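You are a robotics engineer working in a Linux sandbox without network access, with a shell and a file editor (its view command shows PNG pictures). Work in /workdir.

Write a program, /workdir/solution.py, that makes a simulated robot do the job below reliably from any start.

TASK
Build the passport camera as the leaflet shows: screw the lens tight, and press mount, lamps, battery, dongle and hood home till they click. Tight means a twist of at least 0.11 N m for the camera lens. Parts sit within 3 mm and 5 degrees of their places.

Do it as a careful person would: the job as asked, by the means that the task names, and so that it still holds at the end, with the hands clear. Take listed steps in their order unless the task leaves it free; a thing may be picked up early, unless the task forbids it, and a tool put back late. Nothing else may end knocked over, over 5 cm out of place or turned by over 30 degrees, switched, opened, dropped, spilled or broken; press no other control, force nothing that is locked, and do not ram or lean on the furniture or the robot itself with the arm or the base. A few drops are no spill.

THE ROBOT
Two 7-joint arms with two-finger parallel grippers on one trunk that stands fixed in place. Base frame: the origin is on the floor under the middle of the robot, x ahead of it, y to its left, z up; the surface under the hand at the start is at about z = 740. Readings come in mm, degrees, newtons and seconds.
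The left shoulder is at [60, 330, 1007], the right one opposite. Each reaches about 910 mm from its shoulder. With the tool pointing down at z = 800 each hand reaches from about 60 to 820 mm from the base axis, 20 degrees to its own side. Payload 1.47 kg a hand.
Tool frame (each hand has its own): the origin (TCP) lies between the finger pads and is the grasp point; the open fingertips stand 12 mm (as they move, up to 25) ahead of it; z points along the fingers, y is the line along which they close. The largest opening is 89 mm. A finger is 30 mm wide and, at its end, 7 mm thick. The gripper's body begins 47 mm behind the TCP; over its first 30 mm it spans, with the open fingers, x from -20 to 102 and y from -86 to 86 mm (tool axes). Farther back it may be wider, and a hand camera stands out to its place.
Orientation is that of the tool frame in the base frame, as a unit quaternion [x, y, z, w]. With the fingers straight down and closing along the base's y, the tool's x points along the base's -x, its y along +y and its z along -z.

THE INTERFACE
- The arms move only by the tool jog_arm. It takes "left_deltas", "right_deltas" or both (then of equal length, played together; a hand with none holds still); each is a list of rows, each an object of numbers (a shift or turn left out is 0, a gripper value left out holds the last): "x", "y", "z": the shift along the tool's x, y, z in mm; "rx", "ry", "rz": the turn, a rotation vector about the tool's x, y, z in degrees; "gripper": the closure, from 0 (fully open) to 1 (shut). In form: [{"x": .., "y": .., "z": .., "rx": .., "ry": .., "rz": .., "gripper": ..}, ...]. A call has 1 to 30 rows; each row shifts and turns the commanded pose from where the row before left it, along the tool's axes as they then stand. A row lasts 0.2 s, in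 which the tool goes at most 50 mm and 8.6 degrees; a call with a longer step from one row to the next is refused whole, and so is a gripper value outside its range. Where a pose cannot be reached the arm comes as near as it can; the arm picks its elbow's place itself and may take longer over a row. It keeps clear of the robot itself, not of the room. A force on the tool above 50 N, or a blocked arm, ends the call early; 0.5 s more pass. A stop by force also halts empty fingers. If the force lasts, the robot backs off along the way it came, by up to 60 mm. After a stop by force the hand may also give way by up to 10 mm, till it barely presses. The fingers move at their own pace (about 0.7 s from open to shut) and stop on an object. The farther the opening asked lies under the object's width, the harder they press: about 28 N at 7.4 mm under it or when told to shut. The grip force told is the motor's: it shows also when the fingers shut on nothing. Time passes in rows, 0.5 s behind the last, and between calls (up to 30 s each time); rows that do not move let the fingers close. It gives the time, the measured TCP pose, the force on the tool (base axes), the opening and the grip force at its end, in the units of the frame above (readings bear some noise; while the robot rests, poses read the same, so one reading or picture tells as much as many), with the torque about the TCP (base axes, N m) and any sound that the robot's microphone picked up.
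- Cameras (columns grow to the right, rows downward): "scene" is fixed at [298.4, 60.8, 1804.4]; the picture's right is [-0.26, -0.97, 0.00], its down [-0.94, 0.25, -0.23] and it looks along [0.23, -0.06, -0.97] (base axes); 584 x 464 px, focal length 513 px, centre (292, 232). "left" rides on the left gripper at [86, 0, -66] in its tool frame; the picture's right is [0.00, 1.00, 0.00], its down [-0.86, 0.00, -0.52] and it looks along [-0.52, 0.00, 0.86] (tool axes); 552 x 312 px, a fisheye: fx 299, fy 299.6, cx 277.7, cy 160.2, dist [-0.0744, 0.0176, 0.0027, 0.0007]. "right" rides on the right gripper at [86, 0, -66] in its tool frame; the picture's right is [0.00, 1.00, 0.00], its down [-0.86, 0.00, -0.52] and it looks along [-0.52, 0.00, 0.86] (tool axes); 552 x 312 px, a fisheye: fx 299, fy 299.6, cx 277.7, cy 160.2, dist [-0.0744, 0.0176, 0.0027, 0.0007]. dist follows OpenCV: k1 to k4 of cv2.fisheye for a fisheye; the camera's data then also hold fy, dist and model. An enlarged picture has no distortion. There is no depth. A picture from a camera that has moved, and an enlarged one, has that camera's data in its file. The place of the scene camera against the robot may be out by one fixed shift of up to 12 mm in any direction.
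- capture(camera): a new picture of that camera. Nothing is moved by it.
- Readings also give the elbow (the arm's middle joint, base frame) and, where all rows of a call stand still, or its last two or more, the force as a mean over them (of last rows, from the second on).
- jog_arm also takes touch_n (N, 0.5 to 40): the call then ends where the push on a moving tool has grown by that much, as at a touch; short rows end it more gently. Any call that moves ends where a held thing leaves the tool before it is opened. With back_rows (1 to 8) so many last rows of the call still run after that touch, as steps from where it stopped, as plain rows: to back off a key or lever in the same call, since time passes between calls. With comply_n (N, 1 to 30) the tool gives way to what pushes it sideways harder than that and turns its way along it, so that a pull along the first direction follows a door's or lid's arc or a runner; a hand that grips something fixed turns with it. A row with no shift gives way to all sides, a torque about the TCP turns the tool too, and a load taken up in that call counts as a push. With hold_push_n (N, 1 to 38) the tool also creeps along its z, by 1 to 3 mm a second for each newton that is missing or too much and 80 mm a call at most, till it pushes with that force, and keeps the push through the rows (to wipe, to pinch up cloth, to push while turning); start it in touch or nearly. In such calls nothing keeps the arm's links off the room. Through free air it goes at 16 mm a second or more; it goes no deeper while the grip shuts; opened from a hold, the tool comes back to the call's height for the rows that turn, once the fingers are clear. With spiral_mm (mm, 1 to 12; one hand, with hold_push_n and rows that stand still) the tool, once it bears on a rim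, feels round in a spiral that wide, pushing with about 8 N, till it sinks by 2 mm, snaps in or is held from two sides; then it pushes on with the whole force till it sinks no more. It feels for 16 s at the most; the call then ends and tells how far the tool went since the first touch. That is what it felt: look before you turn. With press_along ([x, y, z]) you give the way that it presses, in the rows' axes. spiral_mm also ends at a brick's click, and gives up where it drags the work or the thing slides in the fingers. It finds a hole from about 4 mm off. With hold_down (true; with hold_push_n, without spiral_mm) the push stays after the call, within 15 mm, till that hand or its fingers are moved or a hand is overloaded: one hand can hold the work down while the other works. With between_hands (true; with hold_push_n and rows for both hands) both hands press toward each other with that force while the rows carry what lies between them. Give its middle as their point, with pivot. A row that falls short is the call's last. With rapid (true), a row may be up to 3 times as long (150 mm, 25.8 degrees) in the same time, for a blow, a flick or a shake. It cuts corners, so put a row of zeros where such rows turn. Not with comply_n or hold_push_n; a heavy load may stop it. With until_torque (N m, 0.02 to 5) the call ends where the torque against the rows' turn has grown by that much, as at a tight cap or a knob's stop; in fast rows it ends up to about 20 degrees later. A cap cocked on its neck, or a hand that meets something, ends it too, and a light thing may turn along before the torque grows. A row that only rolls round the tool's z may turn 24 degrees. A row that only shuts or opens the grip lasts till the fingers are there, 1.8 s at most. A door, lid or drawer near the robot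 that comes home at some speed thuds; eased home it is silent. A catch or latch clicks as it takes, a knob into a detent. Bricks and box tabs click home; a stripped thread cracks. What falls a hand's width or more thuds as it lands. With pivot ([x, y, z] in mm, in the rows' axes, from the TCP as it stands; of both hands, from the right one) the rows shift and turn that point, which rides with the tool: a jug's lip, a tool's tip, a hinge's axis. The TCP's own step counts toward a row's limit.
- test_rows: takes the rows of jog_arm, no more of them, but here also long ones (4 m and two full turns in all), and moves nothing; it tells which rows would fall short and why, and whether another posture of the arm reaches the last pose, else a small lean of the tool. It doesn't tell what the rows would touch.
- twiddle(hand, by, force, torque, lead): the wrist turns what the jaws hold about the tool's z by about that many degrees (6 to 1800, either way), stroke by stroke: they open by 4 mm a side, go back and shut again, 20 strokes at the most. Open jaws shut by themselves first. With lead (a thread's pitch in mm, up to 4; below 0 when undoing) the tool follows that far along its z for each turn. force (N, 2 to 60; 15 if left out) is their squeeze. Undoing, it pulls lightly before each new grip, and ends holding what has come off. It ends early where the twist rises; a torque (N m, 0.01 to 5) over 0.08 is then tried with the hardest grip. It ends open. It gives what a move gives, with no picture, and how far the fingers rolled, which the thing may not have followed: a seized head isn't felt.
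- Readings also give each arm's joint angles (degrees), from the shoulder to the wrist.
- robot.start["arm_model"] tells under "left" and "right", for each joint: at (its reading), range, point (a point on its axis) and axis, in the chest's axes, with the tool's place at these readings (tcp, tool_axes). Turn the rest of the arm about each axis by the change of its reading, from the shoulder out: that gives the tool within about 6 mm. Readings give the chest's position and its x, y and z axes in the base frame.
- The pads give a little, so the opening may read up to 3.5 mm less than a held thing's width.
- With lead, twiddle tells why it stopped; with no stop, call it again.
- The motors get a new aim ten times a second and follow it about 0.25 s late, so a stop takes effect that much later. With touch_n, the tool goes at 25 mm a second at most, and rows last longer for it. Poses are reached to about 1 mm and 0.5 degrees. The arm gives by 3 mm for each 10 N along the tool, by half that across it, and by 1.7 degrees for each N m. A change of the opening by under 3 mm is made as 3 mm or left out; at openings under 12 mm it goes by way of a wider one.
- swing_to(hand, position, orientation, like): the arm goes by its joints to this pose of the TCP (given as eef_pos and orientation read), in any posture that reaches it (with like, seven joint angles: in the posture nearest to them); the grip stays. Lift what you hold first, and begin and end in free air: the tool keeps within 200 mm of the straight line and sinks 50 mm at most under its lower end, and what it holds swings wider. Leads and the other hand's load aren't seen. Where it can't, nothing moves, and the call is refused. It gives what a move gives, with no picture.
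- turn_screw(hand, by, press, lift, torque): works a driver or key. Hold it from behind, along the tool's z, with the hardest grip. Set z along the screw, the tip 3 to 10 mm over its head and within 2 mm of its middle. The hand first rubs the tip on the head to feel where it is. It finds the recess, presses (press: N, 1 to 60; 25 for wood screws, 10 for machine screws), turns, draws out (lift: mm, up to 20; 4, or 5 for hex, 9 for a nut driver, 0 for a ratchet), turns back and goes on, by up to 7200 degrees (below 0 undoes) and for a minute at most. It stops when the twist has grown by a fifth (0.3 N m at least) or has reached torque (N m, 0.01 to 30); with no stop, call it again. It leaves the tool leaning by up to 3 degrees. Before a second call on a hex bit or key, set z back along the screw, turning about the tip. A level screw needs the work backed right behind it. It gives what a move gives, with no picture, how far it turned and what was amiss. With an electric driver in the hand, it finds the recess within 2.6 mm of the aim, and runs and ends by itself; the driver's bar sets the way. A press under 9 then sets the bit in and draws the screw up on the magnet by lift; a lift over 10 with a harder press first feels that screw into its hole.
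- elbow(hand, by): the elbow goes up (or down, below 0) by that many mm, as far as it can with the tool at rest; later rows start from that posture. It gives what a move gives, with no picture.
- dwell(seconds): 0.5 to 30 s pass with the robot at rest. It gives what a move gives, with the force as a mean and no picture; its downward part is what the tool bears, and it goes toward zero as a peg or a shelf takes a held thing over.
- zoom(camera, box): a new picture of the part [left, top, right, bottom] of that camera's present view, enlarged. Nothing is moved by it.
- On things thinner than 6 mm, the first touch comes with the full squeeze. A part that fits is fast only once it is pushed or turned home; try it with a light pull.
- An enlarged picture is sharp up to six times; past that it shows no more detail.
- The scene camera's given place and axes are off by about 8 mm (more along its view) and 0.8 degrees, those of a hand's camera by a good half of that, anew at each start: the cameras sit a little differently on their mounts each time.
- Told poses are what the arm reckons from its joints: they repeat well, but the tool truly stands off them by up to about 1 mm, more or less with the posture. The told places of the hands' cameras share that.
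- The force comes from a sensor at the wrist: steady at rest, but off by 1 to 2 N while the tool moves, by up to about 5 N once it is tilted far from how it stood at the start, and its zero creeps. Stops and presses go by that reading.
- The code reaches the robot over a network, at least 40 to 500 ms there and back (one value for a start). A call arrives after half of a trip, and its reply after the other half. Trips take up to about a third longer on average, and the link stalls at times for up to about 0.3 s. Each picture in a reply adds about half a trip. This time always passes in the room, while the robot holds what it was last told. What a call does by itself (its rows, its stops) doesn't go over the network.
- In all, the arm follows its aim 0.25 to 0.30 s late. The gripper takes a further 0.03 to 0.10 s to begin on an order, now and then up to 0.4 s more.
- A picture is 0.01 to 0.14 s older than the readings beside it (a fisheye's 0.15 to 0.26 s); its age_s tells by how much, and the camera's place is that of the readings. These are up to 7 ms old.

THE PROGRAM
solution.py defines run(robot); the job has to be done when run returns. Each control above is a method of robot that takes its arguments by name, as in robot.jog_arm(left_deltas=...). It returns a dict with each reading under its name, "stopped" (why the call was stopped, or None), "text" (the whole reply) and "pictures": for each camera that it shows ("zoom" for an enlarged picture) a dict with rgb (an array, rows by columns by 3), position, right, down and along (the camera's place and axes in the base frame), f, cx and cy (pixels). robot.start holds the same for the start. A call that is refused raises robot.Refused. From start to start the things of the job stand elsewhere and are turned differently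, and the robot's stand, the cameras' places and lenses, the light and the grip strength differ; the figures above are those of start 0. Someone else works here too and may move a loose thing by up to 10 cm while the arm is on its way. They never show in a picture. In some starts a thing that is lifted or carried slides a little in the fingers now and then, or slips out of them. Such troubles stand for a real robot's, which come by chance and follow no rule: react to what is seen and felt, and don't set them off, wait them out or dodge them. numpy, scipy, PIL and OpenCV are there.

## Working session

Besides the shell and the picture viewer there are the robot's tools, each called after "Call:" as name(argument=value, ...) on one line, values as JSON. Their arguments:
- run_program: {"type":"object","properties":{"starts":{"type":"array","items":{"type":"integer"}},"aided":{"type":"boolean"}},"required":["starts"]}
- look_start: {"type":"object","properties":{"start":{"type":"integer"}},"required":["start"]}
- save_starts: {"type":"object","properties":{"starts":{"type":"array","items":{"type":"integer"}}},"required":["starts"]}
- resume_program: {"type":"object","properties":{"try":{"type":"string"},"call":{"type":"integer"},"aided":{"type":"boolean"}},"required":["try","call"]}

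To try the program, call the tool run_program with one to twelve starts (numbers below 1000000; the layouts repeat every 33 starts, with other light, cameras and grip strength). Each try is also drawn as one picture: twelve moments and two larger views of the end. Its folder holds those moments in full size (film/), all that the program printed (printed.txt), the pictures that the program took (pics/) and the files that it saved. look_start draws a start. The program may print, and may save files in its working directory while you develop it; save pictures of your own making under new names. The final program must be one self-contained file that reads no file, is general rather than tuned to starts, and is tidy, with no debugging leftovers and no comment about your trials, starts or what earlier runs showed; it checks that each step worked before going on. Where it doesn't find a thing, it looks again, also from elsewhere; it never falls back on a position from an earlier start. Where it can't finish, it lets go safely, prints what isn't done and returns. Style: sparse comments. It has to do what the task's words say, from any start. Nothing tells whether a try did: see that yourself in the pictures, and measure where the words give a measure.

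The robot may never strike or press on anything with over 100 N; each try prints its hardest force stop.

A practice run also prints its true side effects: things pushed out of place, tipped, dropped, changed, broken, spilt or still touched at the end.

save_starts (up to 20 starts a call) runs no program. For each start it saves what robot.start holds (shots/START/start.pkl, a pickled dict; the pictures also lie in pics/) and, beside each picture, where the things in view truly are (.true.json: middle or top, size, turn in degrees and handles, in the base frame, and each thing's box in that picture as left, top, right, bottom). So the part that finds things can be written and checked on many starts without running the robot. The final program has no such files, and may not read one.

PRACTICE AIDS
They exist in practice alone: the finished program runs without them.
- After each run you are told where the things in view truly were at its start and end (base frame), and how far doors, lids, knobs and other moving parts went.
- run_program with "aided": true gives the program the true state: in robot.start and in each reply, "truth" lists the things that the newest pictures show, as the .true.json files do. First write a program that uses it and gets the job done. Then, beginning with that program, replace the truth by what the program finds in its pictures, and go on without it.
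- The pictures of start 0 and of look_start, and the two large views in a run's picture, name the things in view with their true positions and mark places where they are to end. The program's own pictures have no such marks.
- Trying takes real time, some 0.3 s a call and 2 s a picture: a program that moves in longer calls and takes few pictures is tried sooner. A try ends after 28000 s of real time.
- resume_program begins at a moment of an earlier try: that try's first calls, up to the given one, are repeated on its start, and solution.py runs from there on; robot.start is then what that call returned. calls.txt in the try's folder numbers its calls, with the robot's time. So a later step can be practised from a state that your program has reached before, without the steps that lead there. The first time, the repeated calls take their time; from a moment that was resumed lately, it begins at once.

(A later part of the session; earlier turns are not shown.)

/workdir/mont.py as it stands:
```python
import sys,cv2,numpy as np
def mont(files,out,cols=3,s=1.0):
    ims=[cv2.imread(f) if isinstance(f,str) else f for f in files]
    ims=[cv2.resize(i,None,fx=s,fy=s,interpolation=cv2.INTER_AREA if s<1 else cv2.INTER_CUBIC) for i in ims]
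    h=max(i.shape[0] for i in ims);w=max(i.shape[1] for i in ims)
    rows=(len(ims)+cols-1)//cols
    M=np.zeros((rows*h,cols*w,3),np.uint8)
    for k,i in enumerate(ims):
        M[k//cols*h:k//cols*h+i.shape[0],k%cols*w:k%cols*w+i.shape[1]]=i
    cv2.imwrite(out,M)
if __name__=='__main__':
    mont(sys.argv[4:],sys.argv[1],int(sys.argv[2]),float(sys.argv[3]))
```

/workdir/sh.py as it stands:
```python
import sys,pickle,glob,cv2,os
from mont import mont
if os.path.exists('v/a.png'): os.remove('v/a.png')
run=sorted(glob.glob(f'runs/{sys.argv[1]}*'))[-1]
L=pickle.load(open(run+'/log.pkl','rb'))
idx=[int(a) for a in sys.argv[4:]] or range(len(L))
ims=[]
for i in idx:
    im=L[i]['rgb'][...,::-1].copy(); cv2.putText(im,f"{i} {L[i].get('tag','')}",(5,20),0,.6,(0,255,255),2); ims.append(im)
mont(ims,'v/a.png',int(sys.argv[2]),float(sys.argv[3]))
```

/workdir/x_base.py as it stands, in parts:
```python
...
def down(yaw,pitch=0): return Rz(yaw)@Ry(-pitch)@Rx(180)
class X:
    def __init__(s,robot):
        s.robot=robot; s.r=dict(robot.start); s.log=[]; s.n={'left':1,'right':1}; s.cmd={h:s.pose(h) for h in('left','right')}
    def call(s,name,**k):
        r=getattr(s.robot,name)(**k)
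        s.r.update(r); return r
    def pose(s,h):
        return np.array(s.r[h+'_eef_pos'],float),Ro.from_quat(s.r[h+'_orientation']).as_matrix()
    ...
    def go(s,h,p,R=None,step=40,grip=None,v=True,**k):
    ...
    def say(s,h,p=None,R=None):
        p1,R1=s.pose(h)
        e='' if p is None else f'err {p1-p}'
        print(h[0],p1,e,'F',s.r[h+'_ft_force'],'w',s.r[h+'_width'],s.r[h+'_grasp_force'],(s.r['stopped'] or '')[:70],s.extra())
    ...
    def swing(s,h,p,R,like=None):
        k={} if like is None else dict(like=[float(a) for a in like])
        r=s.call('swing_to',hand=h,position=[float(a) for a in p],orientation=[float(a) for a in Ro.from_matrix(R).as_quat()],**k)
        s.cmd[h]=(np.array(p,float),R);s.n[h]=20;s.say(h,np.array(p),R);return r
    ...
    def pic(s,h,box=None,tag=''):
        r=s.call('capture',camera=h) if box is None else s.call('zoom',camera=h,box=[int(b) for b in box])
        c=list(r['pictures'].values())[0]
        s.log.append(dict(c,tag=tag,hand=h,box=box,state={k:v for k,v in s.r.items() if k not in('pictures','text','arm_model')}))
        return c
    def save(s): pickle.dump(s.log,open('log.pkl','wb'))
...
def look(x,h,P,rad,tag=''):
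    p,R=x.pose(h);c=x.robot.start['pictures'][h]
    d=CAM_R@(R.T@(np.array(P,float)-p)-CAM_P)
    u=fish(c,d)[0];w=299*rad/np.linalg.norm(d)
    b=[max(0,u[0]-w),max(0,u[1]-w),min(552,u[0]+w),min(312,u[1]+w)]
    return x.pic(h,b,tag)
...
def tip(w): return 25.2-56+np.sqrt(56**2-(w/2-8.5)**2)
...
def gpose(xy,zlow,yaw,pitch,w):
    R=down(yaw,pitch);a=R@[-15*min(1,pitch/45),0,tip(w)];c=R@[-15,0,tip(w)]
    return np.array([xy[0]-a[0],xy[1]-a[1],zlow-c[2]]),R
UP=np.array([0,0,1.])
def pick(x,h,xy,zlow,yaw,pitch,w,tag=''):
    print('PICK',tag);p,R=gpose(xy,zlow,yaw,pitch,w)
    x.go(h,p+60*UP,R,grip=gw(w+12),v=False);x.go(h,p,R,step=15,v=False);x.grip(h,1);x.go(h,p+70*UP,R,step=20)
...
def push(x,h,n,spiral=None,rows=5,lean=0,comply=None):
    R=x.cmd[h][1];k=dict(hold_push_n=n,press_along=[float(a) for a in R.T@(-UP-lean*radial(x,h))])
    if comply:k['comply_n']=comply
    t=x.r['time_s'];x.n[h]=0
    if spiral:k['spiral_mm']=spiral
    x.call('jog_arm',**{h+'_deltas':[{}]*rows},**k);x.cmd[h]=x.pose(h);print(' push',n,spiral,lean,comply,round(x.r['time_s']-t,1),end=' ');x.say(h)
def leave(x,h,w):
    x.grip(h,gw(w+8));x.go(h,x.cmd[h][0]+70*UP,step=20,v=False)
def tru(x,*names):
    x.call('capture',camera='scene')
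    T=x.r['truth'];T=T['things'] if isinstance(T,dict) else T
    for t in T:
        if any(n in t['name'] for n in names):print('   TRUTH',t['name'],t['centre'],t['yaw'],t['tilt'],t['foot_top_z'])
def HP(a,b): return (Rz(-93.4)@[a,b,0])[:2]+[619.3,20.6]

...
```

Call:
run_program(starts=[0], aided=true)

```text
start 0: the program ran to its end; ended at 286 s after 120 calls; force stops 0; side effects: pc lens is still touched; picture: runs/008_start0/film.png
truly, at the start (base frame, mm): camera housing middle [619.0, 20.0, 760.0], turned -93.0 degrees; sensor board middle [661.0, 229.0, 756.0], turned -90.0 degrees; lens filter middle [764.0, 160.0, 745.0], turned -23.0 degrees; lens mount middle [802.0, 279.0, 747.0], turned -115.0 degrees; camera lens middle [488.0, 400.0, 762.0], turned -179.0 degrees; lens hood middle [684.0, 438.0, 752.0], turned -8.0 degrees; iris emitter middle [633.0, -265.0, 750.0], turned -179.0 degrees; flash pod middle [605.0, -322.0, 750.0], turned 2.0 degrees; flash pod middle [497.0, -65.0, 750.0], turned -152.0 degrees; flash pod middle [431.0, -70.0, 750.0], turned -15.0 degrees; iris emitter middle [615.0, -196.0, 750.0], turned 93.0 degrees; flash pod middle [495.0, 22.0, 750.0], turned -169.0 degrees; flash pod middle [487.0, -286.0, 750.0], turned -30.0 degrees; flash pod middle [504.0, -226.0, 750.0], turned -75.0 degrees; camera battery middle [685.0, -156.0, 751.0], turned -24.0 degrees; signing dongle middle [424.0, -147.0, 746.0], turned -130.0 degrees
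truly, at the end (base frame, mm): camera housing middle [618.0, 21.0, 760.0], turned -93.0 degrees; sensor board middle [620.0, 50.0, 772.0], turned -93.0 degrees; lens filter middle [766.0, 160.0, 745.0], turned -25.0 degrees; lens mount middle [619.0, 51.0, 777.0], turned -93.0 degrees; camera lens middle [621.0, 50.0, 806.0], turned -178.0 degrees; lens hood middle [684.0, 438.0, 752.0], turned -8.0 degrees; iris emitter middle [633.0, -265.0, 750.0], turned -179.0 degrees; flash pod middle [605.0, -322.0, 750.0], turned 2.0 degrees; flash pod middle [560.0, 54.0, 777.0], turned -151.0 degrees; flash pod middle [575.0, 11.0, 777.0], turned -15.0 degrees; iris emitter middle [616.0, -9.0, 778.0], turned 93.0 degrees; flash pod middle [580.0, 96.0, 777.0], turned -170.0 degrees; flash pod middle [487.0, -286.0, 750.0], turned -30.0 degrees; flash pod middle [659.0, 6.0, 778.0], turned -62.0 degrees; camera battery middle [642.0, -69.0, 781.0], turned -93.0 degrees; signing dongle middle [424.0, -147.0, 746.0], turned -130.0 degrees
1] w 18.9 27.8  
r [615.9  -8.8 800.4] err [-0.62  0.55  4.21] F [-0.2, 0.2, 1.0] w 18.9 28.6 stopped in row 7 (right hand): the force on the tool changed by as muc 
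 push 15 None 0 2 3.0 r [616.4  -8.5 800.2]  F [-2.8, -0.7, 15.4] w 18.9 27.5  
 push 28 2 0 None 17.2 r [616.5  -7.9 800. ]  F [-1.2, -2.5, 10.1] w 18.9 28.4  ['the right tool went since the first touch: [-0.1, 0.4, 0.1]']
r [616.3  -7.9 800. ]  F [-0.2, 0.0, -0.1] w 27.6 0.0  
PICK lamp
r [ 504.2 -225.8  773. ]  F [-0.1, -0.1, 0.2] w 18.9 27.9  
r [ 503.2 -226.   843.5] err [-0.8   0.    0.31] F [-0.4, 0.0, -0.3] w 18.9 28.1  
HOVER lamp(0, -1)
r [662.    4.6 811.2] err [ 1.09 -0.08  0.01] F [0.0, 0.2, -0.1] w 18.9 28.1  
r [662.1   4.7 804.9] err [1.19 0.02 8.71] F [0.3, 0.1, 0.8] w 18.9 27.6 stopped in row 5 (right hand): the force on the tool changed by as muc 
 push 15 None 0.25 None 3.0 r [661.6   4.5 804.9]  F [-1.2, -0.7, 15.9] w 18.9 27.8  
 push 28 2 0 None 17.1 r [661.    4.6 805. ]  F [3.7, -0.3, 9.1] w 18.9 28.2  ['the right tool went since the first touch: [-0.6, 0.1, -0.1]']
r [660.9   4.7 805. ]  F [-0.2, 0.5, 0.1] w 27.6 0.3  
PICK batt
r [ 685.2 -156.2  774.8]  F [-0.2, 0.1, 0.2] w 33.9 27.1  
r [ 684.9 -156.1  844.1] err [-0.1  -0.1  -0.45] F [-0.5, -0.2, -1.0] w 33.9 27.5  
HOVER batt
r [644.4 -69.3 812.1] err [ 0.37 -0.28 -0.45] F [-0.1, -0.2, -0.7] w 33.9 27.6  
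r [644.5 -69.  807.9] err [ 0.47  0.02 10.35] F [-0.7, 0.2, 0.6] w 33.9 27.7 stopped in row 6 (right hand): the force on the tool changed by as muc 
 push 25 3 0 None 8.4 r [641.  -69.6 805.1]  F [1.3, 0.2, -1.0] w 33.9 27.7 stopped in row 5 (right hand): it sank and bears again, or is held fro ['the right tool went since the first touch: [-3.5, -0.7, -2.6]']
r [641.2 -69.4 805.4]  F [-0.1, -0.1, 0.3] w 42.0 0.0  
PICK lens
l [488.4 401.  781.8]  F [0.2, -0.1, 0.0] w 42.0 27.6  
l [487.8 400.8 851.9] err [-0.2   0.1   0.11] F [0.3, 0.3, -1.1] w 42.0 27.8  
HOVER lens
l [621.1  50.6 833.7] err [ 0.02  0.05 -0.09] F [0.0, 0.2, -1.0] w 42.0 27.6  
l [621.2  50.2 825.8] err [ 0.12 -0.35  9.01] F [0.0, 0.1, -0.5] w 42.0 27.5 stopped in row 7 (left hand): the force on the tool changed by as much 
   TRUTH lens filter [766.0, 160.0, 745.0] -25.0 0 [740.0, 750.0]
   TRUTH lens mount [619.0, 51.0, 777.0] -93.0 0 [770.0, 784.0]
   TRUTH camera lens [621.0, 50.0, 806.0] -178.0 0 [784.0, 828.0]
   TRUTH lens hood [684.0, 438.0, 752.0] -8.0 0 [740.0, 764.0]
   TRUTH camera battery [642.0, -69.0, 781.0] -93.0 2 [769.0, 793.0]
```

```bash
cd /workdir; head -36 runs/008*/printed.txt | tail -29| cut -c1-200; python3 sh.py 008 4 0.7 2 3 4 10 11 12 13
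```

```text
l [621.1  50.4 788.7] err [ 0.02 -0.15  3.5 ] F [0.0, 0.1, 0.5] w 51.9 27.6 stopped in row 12 (left hand): the force on the tool changed by as muc 
l [621.1  50.4 788.6]  F [0.0, 0.1, 0.3] w 60.0 0.0  
PICK mount
l [801.7 280.8 766.6]  F [-0.1, 0.4, -0.3] w 51.9 27.6  
l [800.8 280.9 836.1] err [-0.13  0.49 -0.41] F [-0.4, 0.5, -1.3] w 51.9 27.8  
HOVER mount
l [620.   51.2 817. ] err [-0.11  0.6   0.49] F [-0.1, 0.2, -0.9] w 51.9 28.0  
l [620.4  51.1 798. ] err [0.29 0.5  4.49] F [-0.1, 0.1, -0.6] w 51.9 27.9 stopped in row 12 (left hand): the force on the tool changed by as muc 
 push 10 None 0.25 None 1.9 l [620.5  50.8 797.8]  F [-0.6, 1.6, 10.7] w 51.9 28.1  
 push 14 None 0.25 None 1.9 l [620.5  50.8 797.6]  F [-3.0, 2.2, 15.0] w 51.9 28.1  
 push 18 None 0.25 None 2.0 l [620.3  51.  796.6]  F [-3.9, 2.9, 19.0] w 51.9 27.6  ['heard: snap']
l [620.2  51.  796.6]  F [0.2, 0.3, -0.3] w 60.0 0.1  
PICK filter
l [764.2 161.5 775.7]  F [-0.1, 0.3, 3.5] w 0.0 21.8  
l [762.5 161.7 813.1] err [ -0.43   0.25 -29.71] F [-0.2, 0.5, 0.0] w 0.0 22.3 stopped in row 3 (left hand): the held thing left the tool; the comman 
HOVER filter
l [620.1  51.8 822.7] err [-0.01  0.8  -0.11] F [0.2, 0.3, 0.2] w 0.0 22.4  
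l [620.7  50.9 809.6] err [ 0.59 -0.1   1.79] F [0.5, 0.0, 1.6] w 0.0 22.1  
 push 8 2 0 None 18.0 l [621.5  51.3 806.1]  F [-3.9, 0.0, 9.7] w 0.0 21.9  ['the left tool went since the first touch: [0.0, 0.2, -0.2]']
l [621.6  50.9 809.8]  F [-1.8, 0.5, 5.6] w 26.7 0.1  
   TRUTH lens filter [766.0, 160.0, 745.0] -25.0 0 [740.0, 750.0]
PICK lamp
r [496.  -63.8 773.7]  F [-0.1, 0.0, 0.1] w 18.9 27.8  
r [496.3 -63.6 843.7] err [-0.7   1.4   0.51] F [0.0, 0.0, -0.2] w 18.9 27.7  
HOVER lamp(0, 0)
r [560.2  55.8 812.1] err [-0.98  1.69  0.91] F [-0.1, -0.1, 0.0] w 18.9 27.5  
r [559.8  55.6 805.1] err [-1.38  1.49  8.91] F [-0.2, -0.1, 0.3] w 18.9 28.0 stopped in row 6 (right hand): the force on the tool changed by as muc 
 push 20 2 0 None 3.2 r [559.3  54.6 799.8]  F [0.2, -0.1, 0.7] w 18.9 27.7 stopped in row 5 (right hand): it sank and bears again, or is held fro ['the right tool went since the first touch: [-0.8, -
r [559.3  54.5 799.8]  F [-0.1, -0.2, 0.0] w 27.6 0.0  
```

View /workdir/v/a.png

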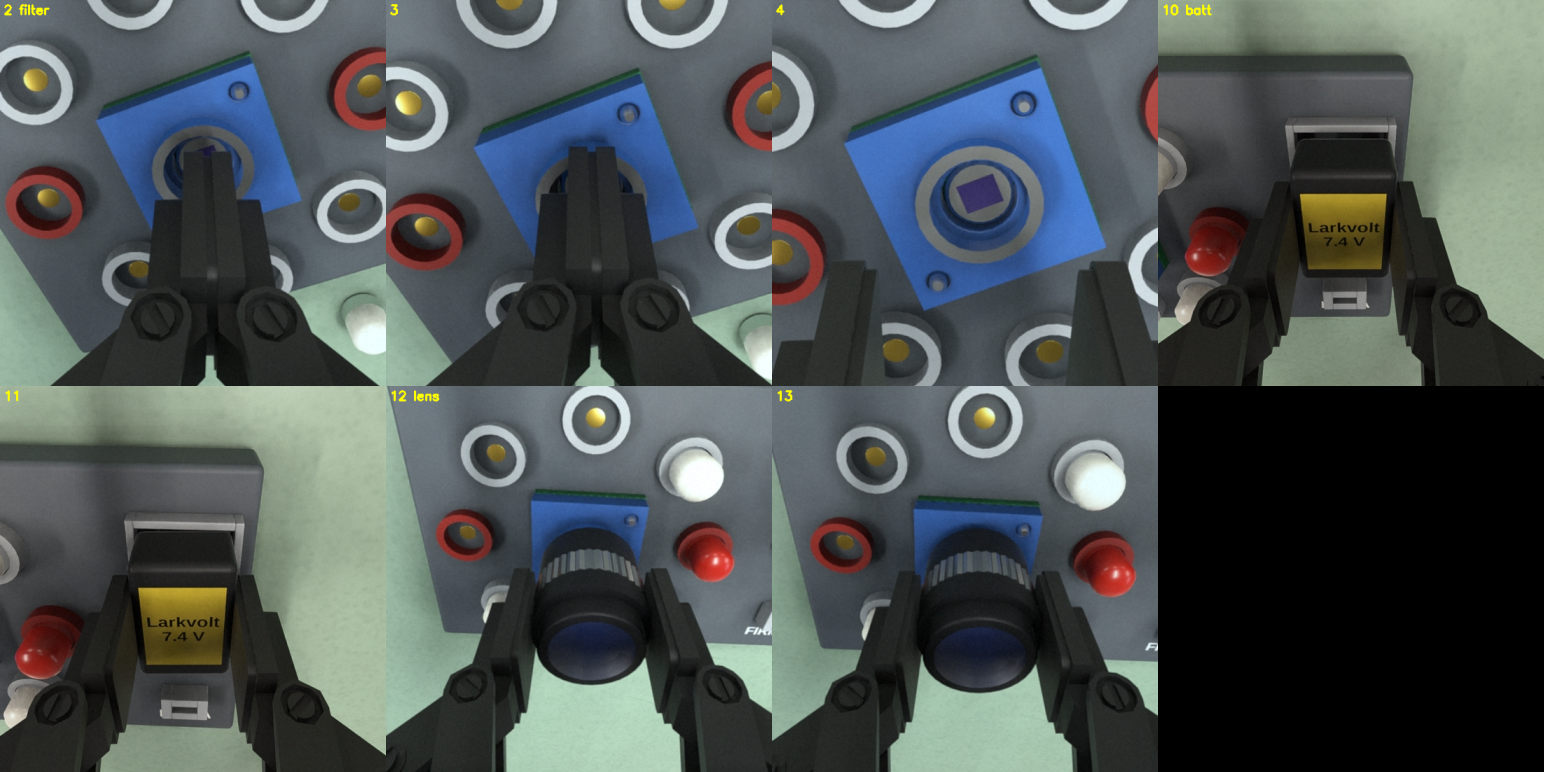

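```bash
cd /workdir; sed -n '35,62p' runs/008*/printed.txt | grep -E "HOVER|push|stopped" | sed 's/stopped in row//' | cut -c1-260; python3 sh.py 008 5 0.55 5 6 7 8 9; grep -n "" runs/008*/calls.txt | tail -3
```

```text
 push 20 2 0 None 3.2 r [559.3  54.6 799.8]  F [0.2, -0.1, 0.7] w 18.9 27.7  5 (right hand): it sank and bears again, or is held fro ['the right tool went since the first touch: [-0.8, -1.2, -5.4]', 'heard: snap']
HOVER lamp(1.5, 0)
r [578.3  10.9 805.4] err [0.59 0.19 9.21] F [-0.1, 0.0, 0.2] w 18.9 28.3  5 (right hand): the force on the tool changed by as muc 
 push 20 3 0 None 7.7 r [574.8  11.7 799.3]  F [0.2, 0.3, 1.2] w 18.9 27.7  5 (right hand): it sank and bears again, or is held fro ['the right tool went since the first touch: [-3.9, 0.3, -6.2]', 'heard: snap']
HOVER lamp(0, 1.5)
r [581.1  97.2 803.8] err [-0.14  0.28  7.61] F [-0.3, -0.1, 0.1] w 18.9 28.3  6 (right hand): the force on the tool changed by as muc 
 push 20 2 0.25 None 3.2 r [579.6  96.3 798.8]  F [0.8, 0.4, 0.5] w 18.9 27.5  5 (right hand): it sank and bears again, or is held fro ['the right tool went since the first touch: [-1.3, -0.7, -5.2]', 'heard: snap']
HOVER lamp(-1, 0)
r [615.9  -8.8 800.4] err [-0.62  0.55  4.21] F [-0.2, 0.2, 1.0] w 18.9 28.6  7 (right hand): the force on the tool changed by as muc 
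 push 15 None 0 2 3.0 r [616.4  -8.5 800.2]  F [-2.8, -0.7, 15.4] w 18.9 27.5  
 push 28 2 0 None 17.2 r [616.5  -7.9 800. ]  F [-1.2, -2.5, 10.1] w 18.9 28.4  ['the right tool went since the first touch: [-0.1, 0.4, 0.1]']
118:118 285.1 s jog_arm
119:119 285.5 s zoom
120:120 286.0 s capture
```

View /workdir/v/a.png

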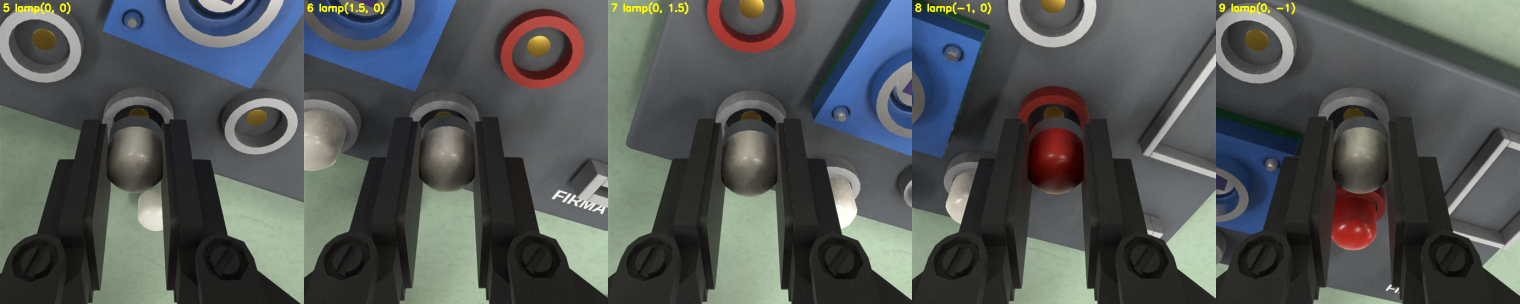

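```bash
cd /workdir; cat x_base.py > solution.py; cat >> solution.py <<'E'
def run(robot):
    x=X(robot)
    if not x.r.get('left_eef_pos'): pass
    h='left';C=HP(-30,0)+[-1,.5]
    print(x.r['left_joint angles'])
    push(x,h,6,lean=.25)
    for by in (180,360,720,720):
        t=x.r['time_s']
        r=x.call('twiddle',hand=h,by=by,lead=1.5,torque=.16,force=15);print(round(x.r['time_s']-t),r['stopped'],x.r['left_moment'],x.r['left_joint angles']);x.say(h)
        tru(x,'camera lens','housing')
    x.cmd[h]=x.pose(h);x.n[h]=0
    x.go(h,x.cmd[h][0]+70*UP,step=20,v=False)
    x.go(h,[600,300,900],down(0),v=False)
    pick(x,h,(684,438.7),754,0,0,52,'hood')
    x.go(h,[684,438,900],down(0),v=False)
    p,R=gpose(C,850,0,0,52);x.go(h,p+15*UP,R);look(x,h,p+R[:,2]*45,60)
    x.go(h,p-40*UP,step=2,touch_n=4)
    for n in (8,14,20,26):
        push(x,h,n,lean=.25)
        if 'snap' in x.r['text']:break
    look(x,h,x.cmd[h][0]+R[:,2]*25,60)
    leave(x,h,52)
    x.go(h,[350,400,950],down(0),v=False)
    h='right'
    for xy,top in ((HP(88,30),793),((616,-9),788)):
        p,R=gpose(xy,top,-3,0,0);x.go(h,p+70*UP,R,grip=1,v=False);x.go(h,p+10*UP,v=False);x.go(h,p-5*UP,step=2,touch_n=4)
        for n in (14,20,26,32,38):
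            push(x,h,n,lean=.3)
            if 'snap' in x.r['text']:break
        x.go(h,x.cmd[h][0]+70*UP,step=20,v=False)
    x.go(h,[350,-400,950],down(0),v=False)
    tru(x,'batt','iris','hood','camera lens')
    x.save()
E
sed -i 's/s.r=dict(robot.start); s.log/s.r=dict(robot.start); s.r.update(robot.dwell(seconds=.5)); s.log/; s/c=x.robot.start\[.pictures.\]\[h\]/c=dict(f=299,fy=299.6,cx=277.7,cy=160.2,dist=[-0.0744,0.0176,0.0027,0.0007])/' x_base.py solution.py
```

```text
(no output)
```

Call:
resume_program(try="008_start0", call=118, aided=true)

```text
start 0: the program ran to its end; ended at 461 s after 44 calls; force stops 0; side effects: none; picture: runs/009_start0/film.png
truly, at the start (base frame, mm): camera housing middle [619.0, 20.0, 760.0], turned -93.0 degrees; sensor board middle [661.0, 229.0, 756.0], turned -90.0 degrees; lens filter middle [764.0, 160.0, 745.0], turned -23.0 degrees; lens mount middle [802.0, 279.0, 747.0], turned -115.0 degrees; camera lens middle [488.0, 400.0, 762.0], turned -179.0 degrees; lens hood middle [684.0, 438.0, 752.0], turned -8.0 degrees; iris emitter middle [633.0, -265.0, 750.0], turned -179.0 degrees; flash pod middle [605.0, -322.0, 750.0], turned 2.0 degrees; flash pod middle [497.0, -65.0, 750.0], turned -152.0 degrees; flash pod middle [431.0, -70.0, 750.0], turned -15.0 degrees; iris emitter middle [615.0, -196.0, 750.0], turned 93.0 degrees; flash pod middle [495.0, 22.0, 750.0], turned -169.0 degrees; flash pod middle [487.0, -286.0, 750.0], turned -30.0 degrees; flash pod middle [504.0, -226.0, 750.0], turned -75.0 degrees; camera battery middle [685.0, -156.0, 751.0], turned -24.0 degrees; signing dongle middle [424.0, -147.0, 746.0], turned -130.0 degrees
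truly, at the end (base frame, mm): camera housing middle [618.0, 21.0, 760.0], turned -93.0 degrees; sensor board middle [620.0, 50.0, 772.0], turned -93.0 degrees; lens filter middle [766.0, 160.0, 745.0], turned -25.0 degrees; lens mount middle [619.0, 51.0, 777.0], turned -94.0 degrees; camera lens middle [619.0, 51.0, 801.0], turned 172.0 degrees; lens hood middle [619.0, 51.0, 827.0], turned -9.0 degrees; iris emitter middle [633.0, -265.0, 750.0], turned -179.0 degrees; flash pod middle [605.0, -322.0, 750.0], turned 2.0 degrees; flash pod middle [560.0, 54.0, 777.0], turned -151.0 degrees; flash pod middle [575.0, 11.0, 777.0], turned -15.0 degrees; iris emitter middle [616.0, -9.0, 777.0], turned 92.0 degrees; flash pod middle [580.0, 96.0, 777.0], turned -170.0 degrees; flash pod middle [487.0, -286.0, 750.0], turned -30.0 degrees; flash pod middle [659.0, 6.0, 778.0], turned -62.0 degrees; camera battery middle [642.0, -69.0, 777.0], turned -93.0 degrees; signing dongle middle [424.0, -147.0, 746.0], turned -130.0 degrees
 ['fingers rolled: 518.0', 'strokes: 5']
   TRUTH camera housing [618.0, 21.0, 760.0] -93.0 0 [740.0, 781.0]
   TRUTH camera lens [619.0, 51.0, 801.0] 177.0 0 [779.0, 823.0]
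13 the twist at the wrist rose to the torque asked for [-0.03, 0.01, 0.02] [6.4, 43.2, 27.2, 84.3, -21.7, 58.7, -100.5]
l [619.8  51.3 818.9]  F [0.1, 0.2, 0.3] w 61.5 0.0 the twist at the wrist rose to the torque asked for ['fingers rolled: 1.0', 'strokes: 2']
   TRUTH camera housing [618.0, 21.0, 760.0] -93.0 0 [740.0, 781.0]
   TRUTH camera lens [619.0, 51.0, 801.0] 172.0 0 [779.0, 823.0]
PICK hood
l [684.6 438.6 777.3]  F [0.5, 0.2, 0.0] w 51.6 28.4  
l [684.1 438.8 846. ] err [ 0.1  0.1 -0.4] F [0.4, -0.1, -0.1] w 51.6 27.8  
l [621.7  51.3 887.8] err [1.62 0.25 0.4 ] F [0.6, 0.1, 0.0] w 51.3 27.8  
l [621.9  51.5 858.9] err [ 1.82  0.45 26.5 ] F [0.3, 0.2, -0.1] w 51.3 27.8 stopped in row 18 (left hand): the force on the tool changed by as muc 
 push 8 None 0.25 None 2.0 l [620.6  51.9 853. ]  F [-0.3, -0.4, 6.4] w 51.3 27.6  
 push 14 None 0.25 None 1.9 l [620.5  51.8 852.8]  F [-0.6, 0.2, 14.1] w 51.3 26.8  
 push 20 None 0.25 None 1.9 l [619.6  51.5 851.2]  F [-2.6, 0.3, 19.9] w 51.3 27.6  ['heard: snap']
l [619.8  50.2 851.4]  F [0.4, 0.2, -0.1] w 60.3 0.0  
r [644.2 -69.3 817.8] err [ 0.17 -0.28  5.25] F [-0.5, -0.3, 0.9] w 0.0 22.6 stopped in row 8 (right hand): the force on the tool changed by as muc 
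 push 14 None 0.3 None 2.0 r [644.1 -69.3 817.3]  F [-2.0, -1.5, 15.1] w 0.0 22.0  
 push 20 None 0.3 None 1.9 r [643.8 -68.9 816.8]  F [-2.1, -0.5, 20.9] w 0.0 22.1  
 push 26 None 0.3 None 1.9 r [643.7 -68.9 815.9]  F [-2.7, -1.4, 28.1] w 0.0 21.6  
 push 32 None 0.3 None 1.9 r [644.1 -68.8 812.7]  F [1.1, 0.4, 31.6] w 0.0 21.5  ['heard: snap']
r [616.   -8.8 812.7] err [0.   0.2  5.15] F [-0.5, -0.3, 1.0] w 0.0 22.1 stopped in row 8 (right hand): the force on the tool changed by as muc 
 push 14 None 0.3 None 2.0 r [615.8  -8.9 812.3]  F [-1.5, -1.2, 14.9] w 0.0 21.7  
 push 20 None 0.3 None 1.9 r [615.8  -8.9 812.2]  F [-3.4, -2.2, 22.2] w 0.0 22.2  
 push 26 None 0.3 None 2.0 r [615.3  -9.3 811.2]  F [-5.2, -3.3, 28.6] w 0.0 22.1  ['heard: snap']
   TRUTH camera lens [619.0, 51.0, 801.0] 172.0 0 [779.0, 823.0]
   TRUTH lens hood [619.0, 51.0, 827.0] -9.0 0 [815.0, 839.0]
   TRUTH iris emitter [633.0, -265.0, 750.0] -179.0 0 [740.0, 761.0]
   TRUTH iris emitter [616.0, -9.0, 777.0] 92.0 0 [766.0, 787.0]
   TRUTH camera battery [642.0, -69.0, 777.0] -93.0 0 [766.0, 788.0]
```

```bash
cd /workdir; head -22 runs/009*/printed.txt | cut -c1-330
```

```text
[24.2, 38.8, 3.0, 85.7, -2.4, 55.5, 27.8]
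 push 6 None 0.25 None 1.9 l [620.7  50.6 825.7]  F [0.2, 0.1, 5.6] w 42.0 27.8  
8 None [0.02, 0.01, 0.01] [-0.2, 45.2, 36.1, 85.2, -29.0, 59.3, -137.1]
l [619.7  52.1 819.4]  F [0.2, -0.2, -0.2] w 62.1 0.1  ['fingers rolled: 180.0', 'strokes: 2']
   TRUTH camera housing [618.0, 21.0, 760.0] -93.0 0 [740.0, 781.0]
   TRUTH camera lens [619.0, 51.0, 803.0] 2.0 0 [781.0, 825.0]
29 None [-0.01, 0.06, 0.01] [0.5, 45.2, 35.4, 84.6, -28.3, 59.6, -137.6]
l [620.   51.3 819.6]  F [0.5, 0.1, 0.1] w 62.1 0.0  ['fingers rolled: 360.0', 'strokes: 3']
   TRUTH camera housing [618.0, 21.0, 760.0] -93.0 0 [740.0, 781.0]
   TRUTH camera lens [619.0, 51.0, 802.0] 1.0 0 [780.0, 824.0]
49 the twist at the wrist rose to the torque asked for [-0.02, 0.03, 0.02] [6.7, 43.0, 26.7, 84.4, -21.3, 58.5, -97.7]
l [619.8  51.3 818.9]  F [0.2, 0.2, 0.2] w 62.7 0.1 the twist at the wrist rose to the torque asked for ['fingers rolled: 518.0', 'strokes: 5']
   TRUTH camera housing [618.0, 21.0, 760.0] -93.0 0 [740.0, 781.0]
   TRUTH camera lens [619.0, 51.0, 801.0] 177.0 0 [779.0, 823.0]
13 the twist at the wrist rose to the torque asked for [-0.03, 0.01, 0.02] [6.4, 43.2, 27.2, 84.3, -21.7, 58.7, -100.5]
l [619.8  51.3 818.9]  F [0.1, 0.2, 0.3] w 61.5 0.0 the twist at the wrist rose to the torque asked for ['fingers rolled: 1.0', 'strokes: 2']
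   TRUTH camera housing [618.0, 21.0, 760.0] -93.0 0 [740.0, 781.0]
   TRUTH camera lens [619.0, 51.0, 801.0] 172.0 0 [779.0, 823.0]
PICK hood
l [684.6 438.6 777.3]  F [0.5, 0.2, 0.0] w 51.6 28.4  
l [684.1 438.8 846. ] err [ 0.1  0.1 -0.4] F [0.4, -0.1, -0.1] w 51.6 27.8  
l [621.7  51.3 887.8] err [1.62 0.25 0.4 ] F [0.6, 0.1, 0.0] w 51.3 27.8  
```

```bash
cd /workdir
cat x_base.py > solution.py; cat >> solution.py <<'E'
def run(robot):
    x=X(robot)
    H=('left','right')
    for h,s in zip(H,(1,-1)): x.swing(h,[390,230*s,1080],down(0,31),like=[15,-50,0,130,0,60,15])
    for px,g in((390,0),(660,.75)):
        rows={h+'_deltas':x.rows(h,np.array([px,230*s,1080.]),down(0,31)) for h,s in zip(H,(1,-1))}
        for r in rows.values(): r[0]['gripper']=g; r+= [{}]*2
        x.call('jog_arm',**rows)
        for h in H:
            x.say(h);x.pic(h,None,'raw');x.pic(h,[100,170,452,312] if g==0 else [198,160,358,312],'fing')
            if g==0:
                x.pic(h,[90,190,210,312],'fl');x.pic(h,[350,190,470,312],'fr')
    print(x.r['text'])
    x.save()
E
```

```text
(no output)
```

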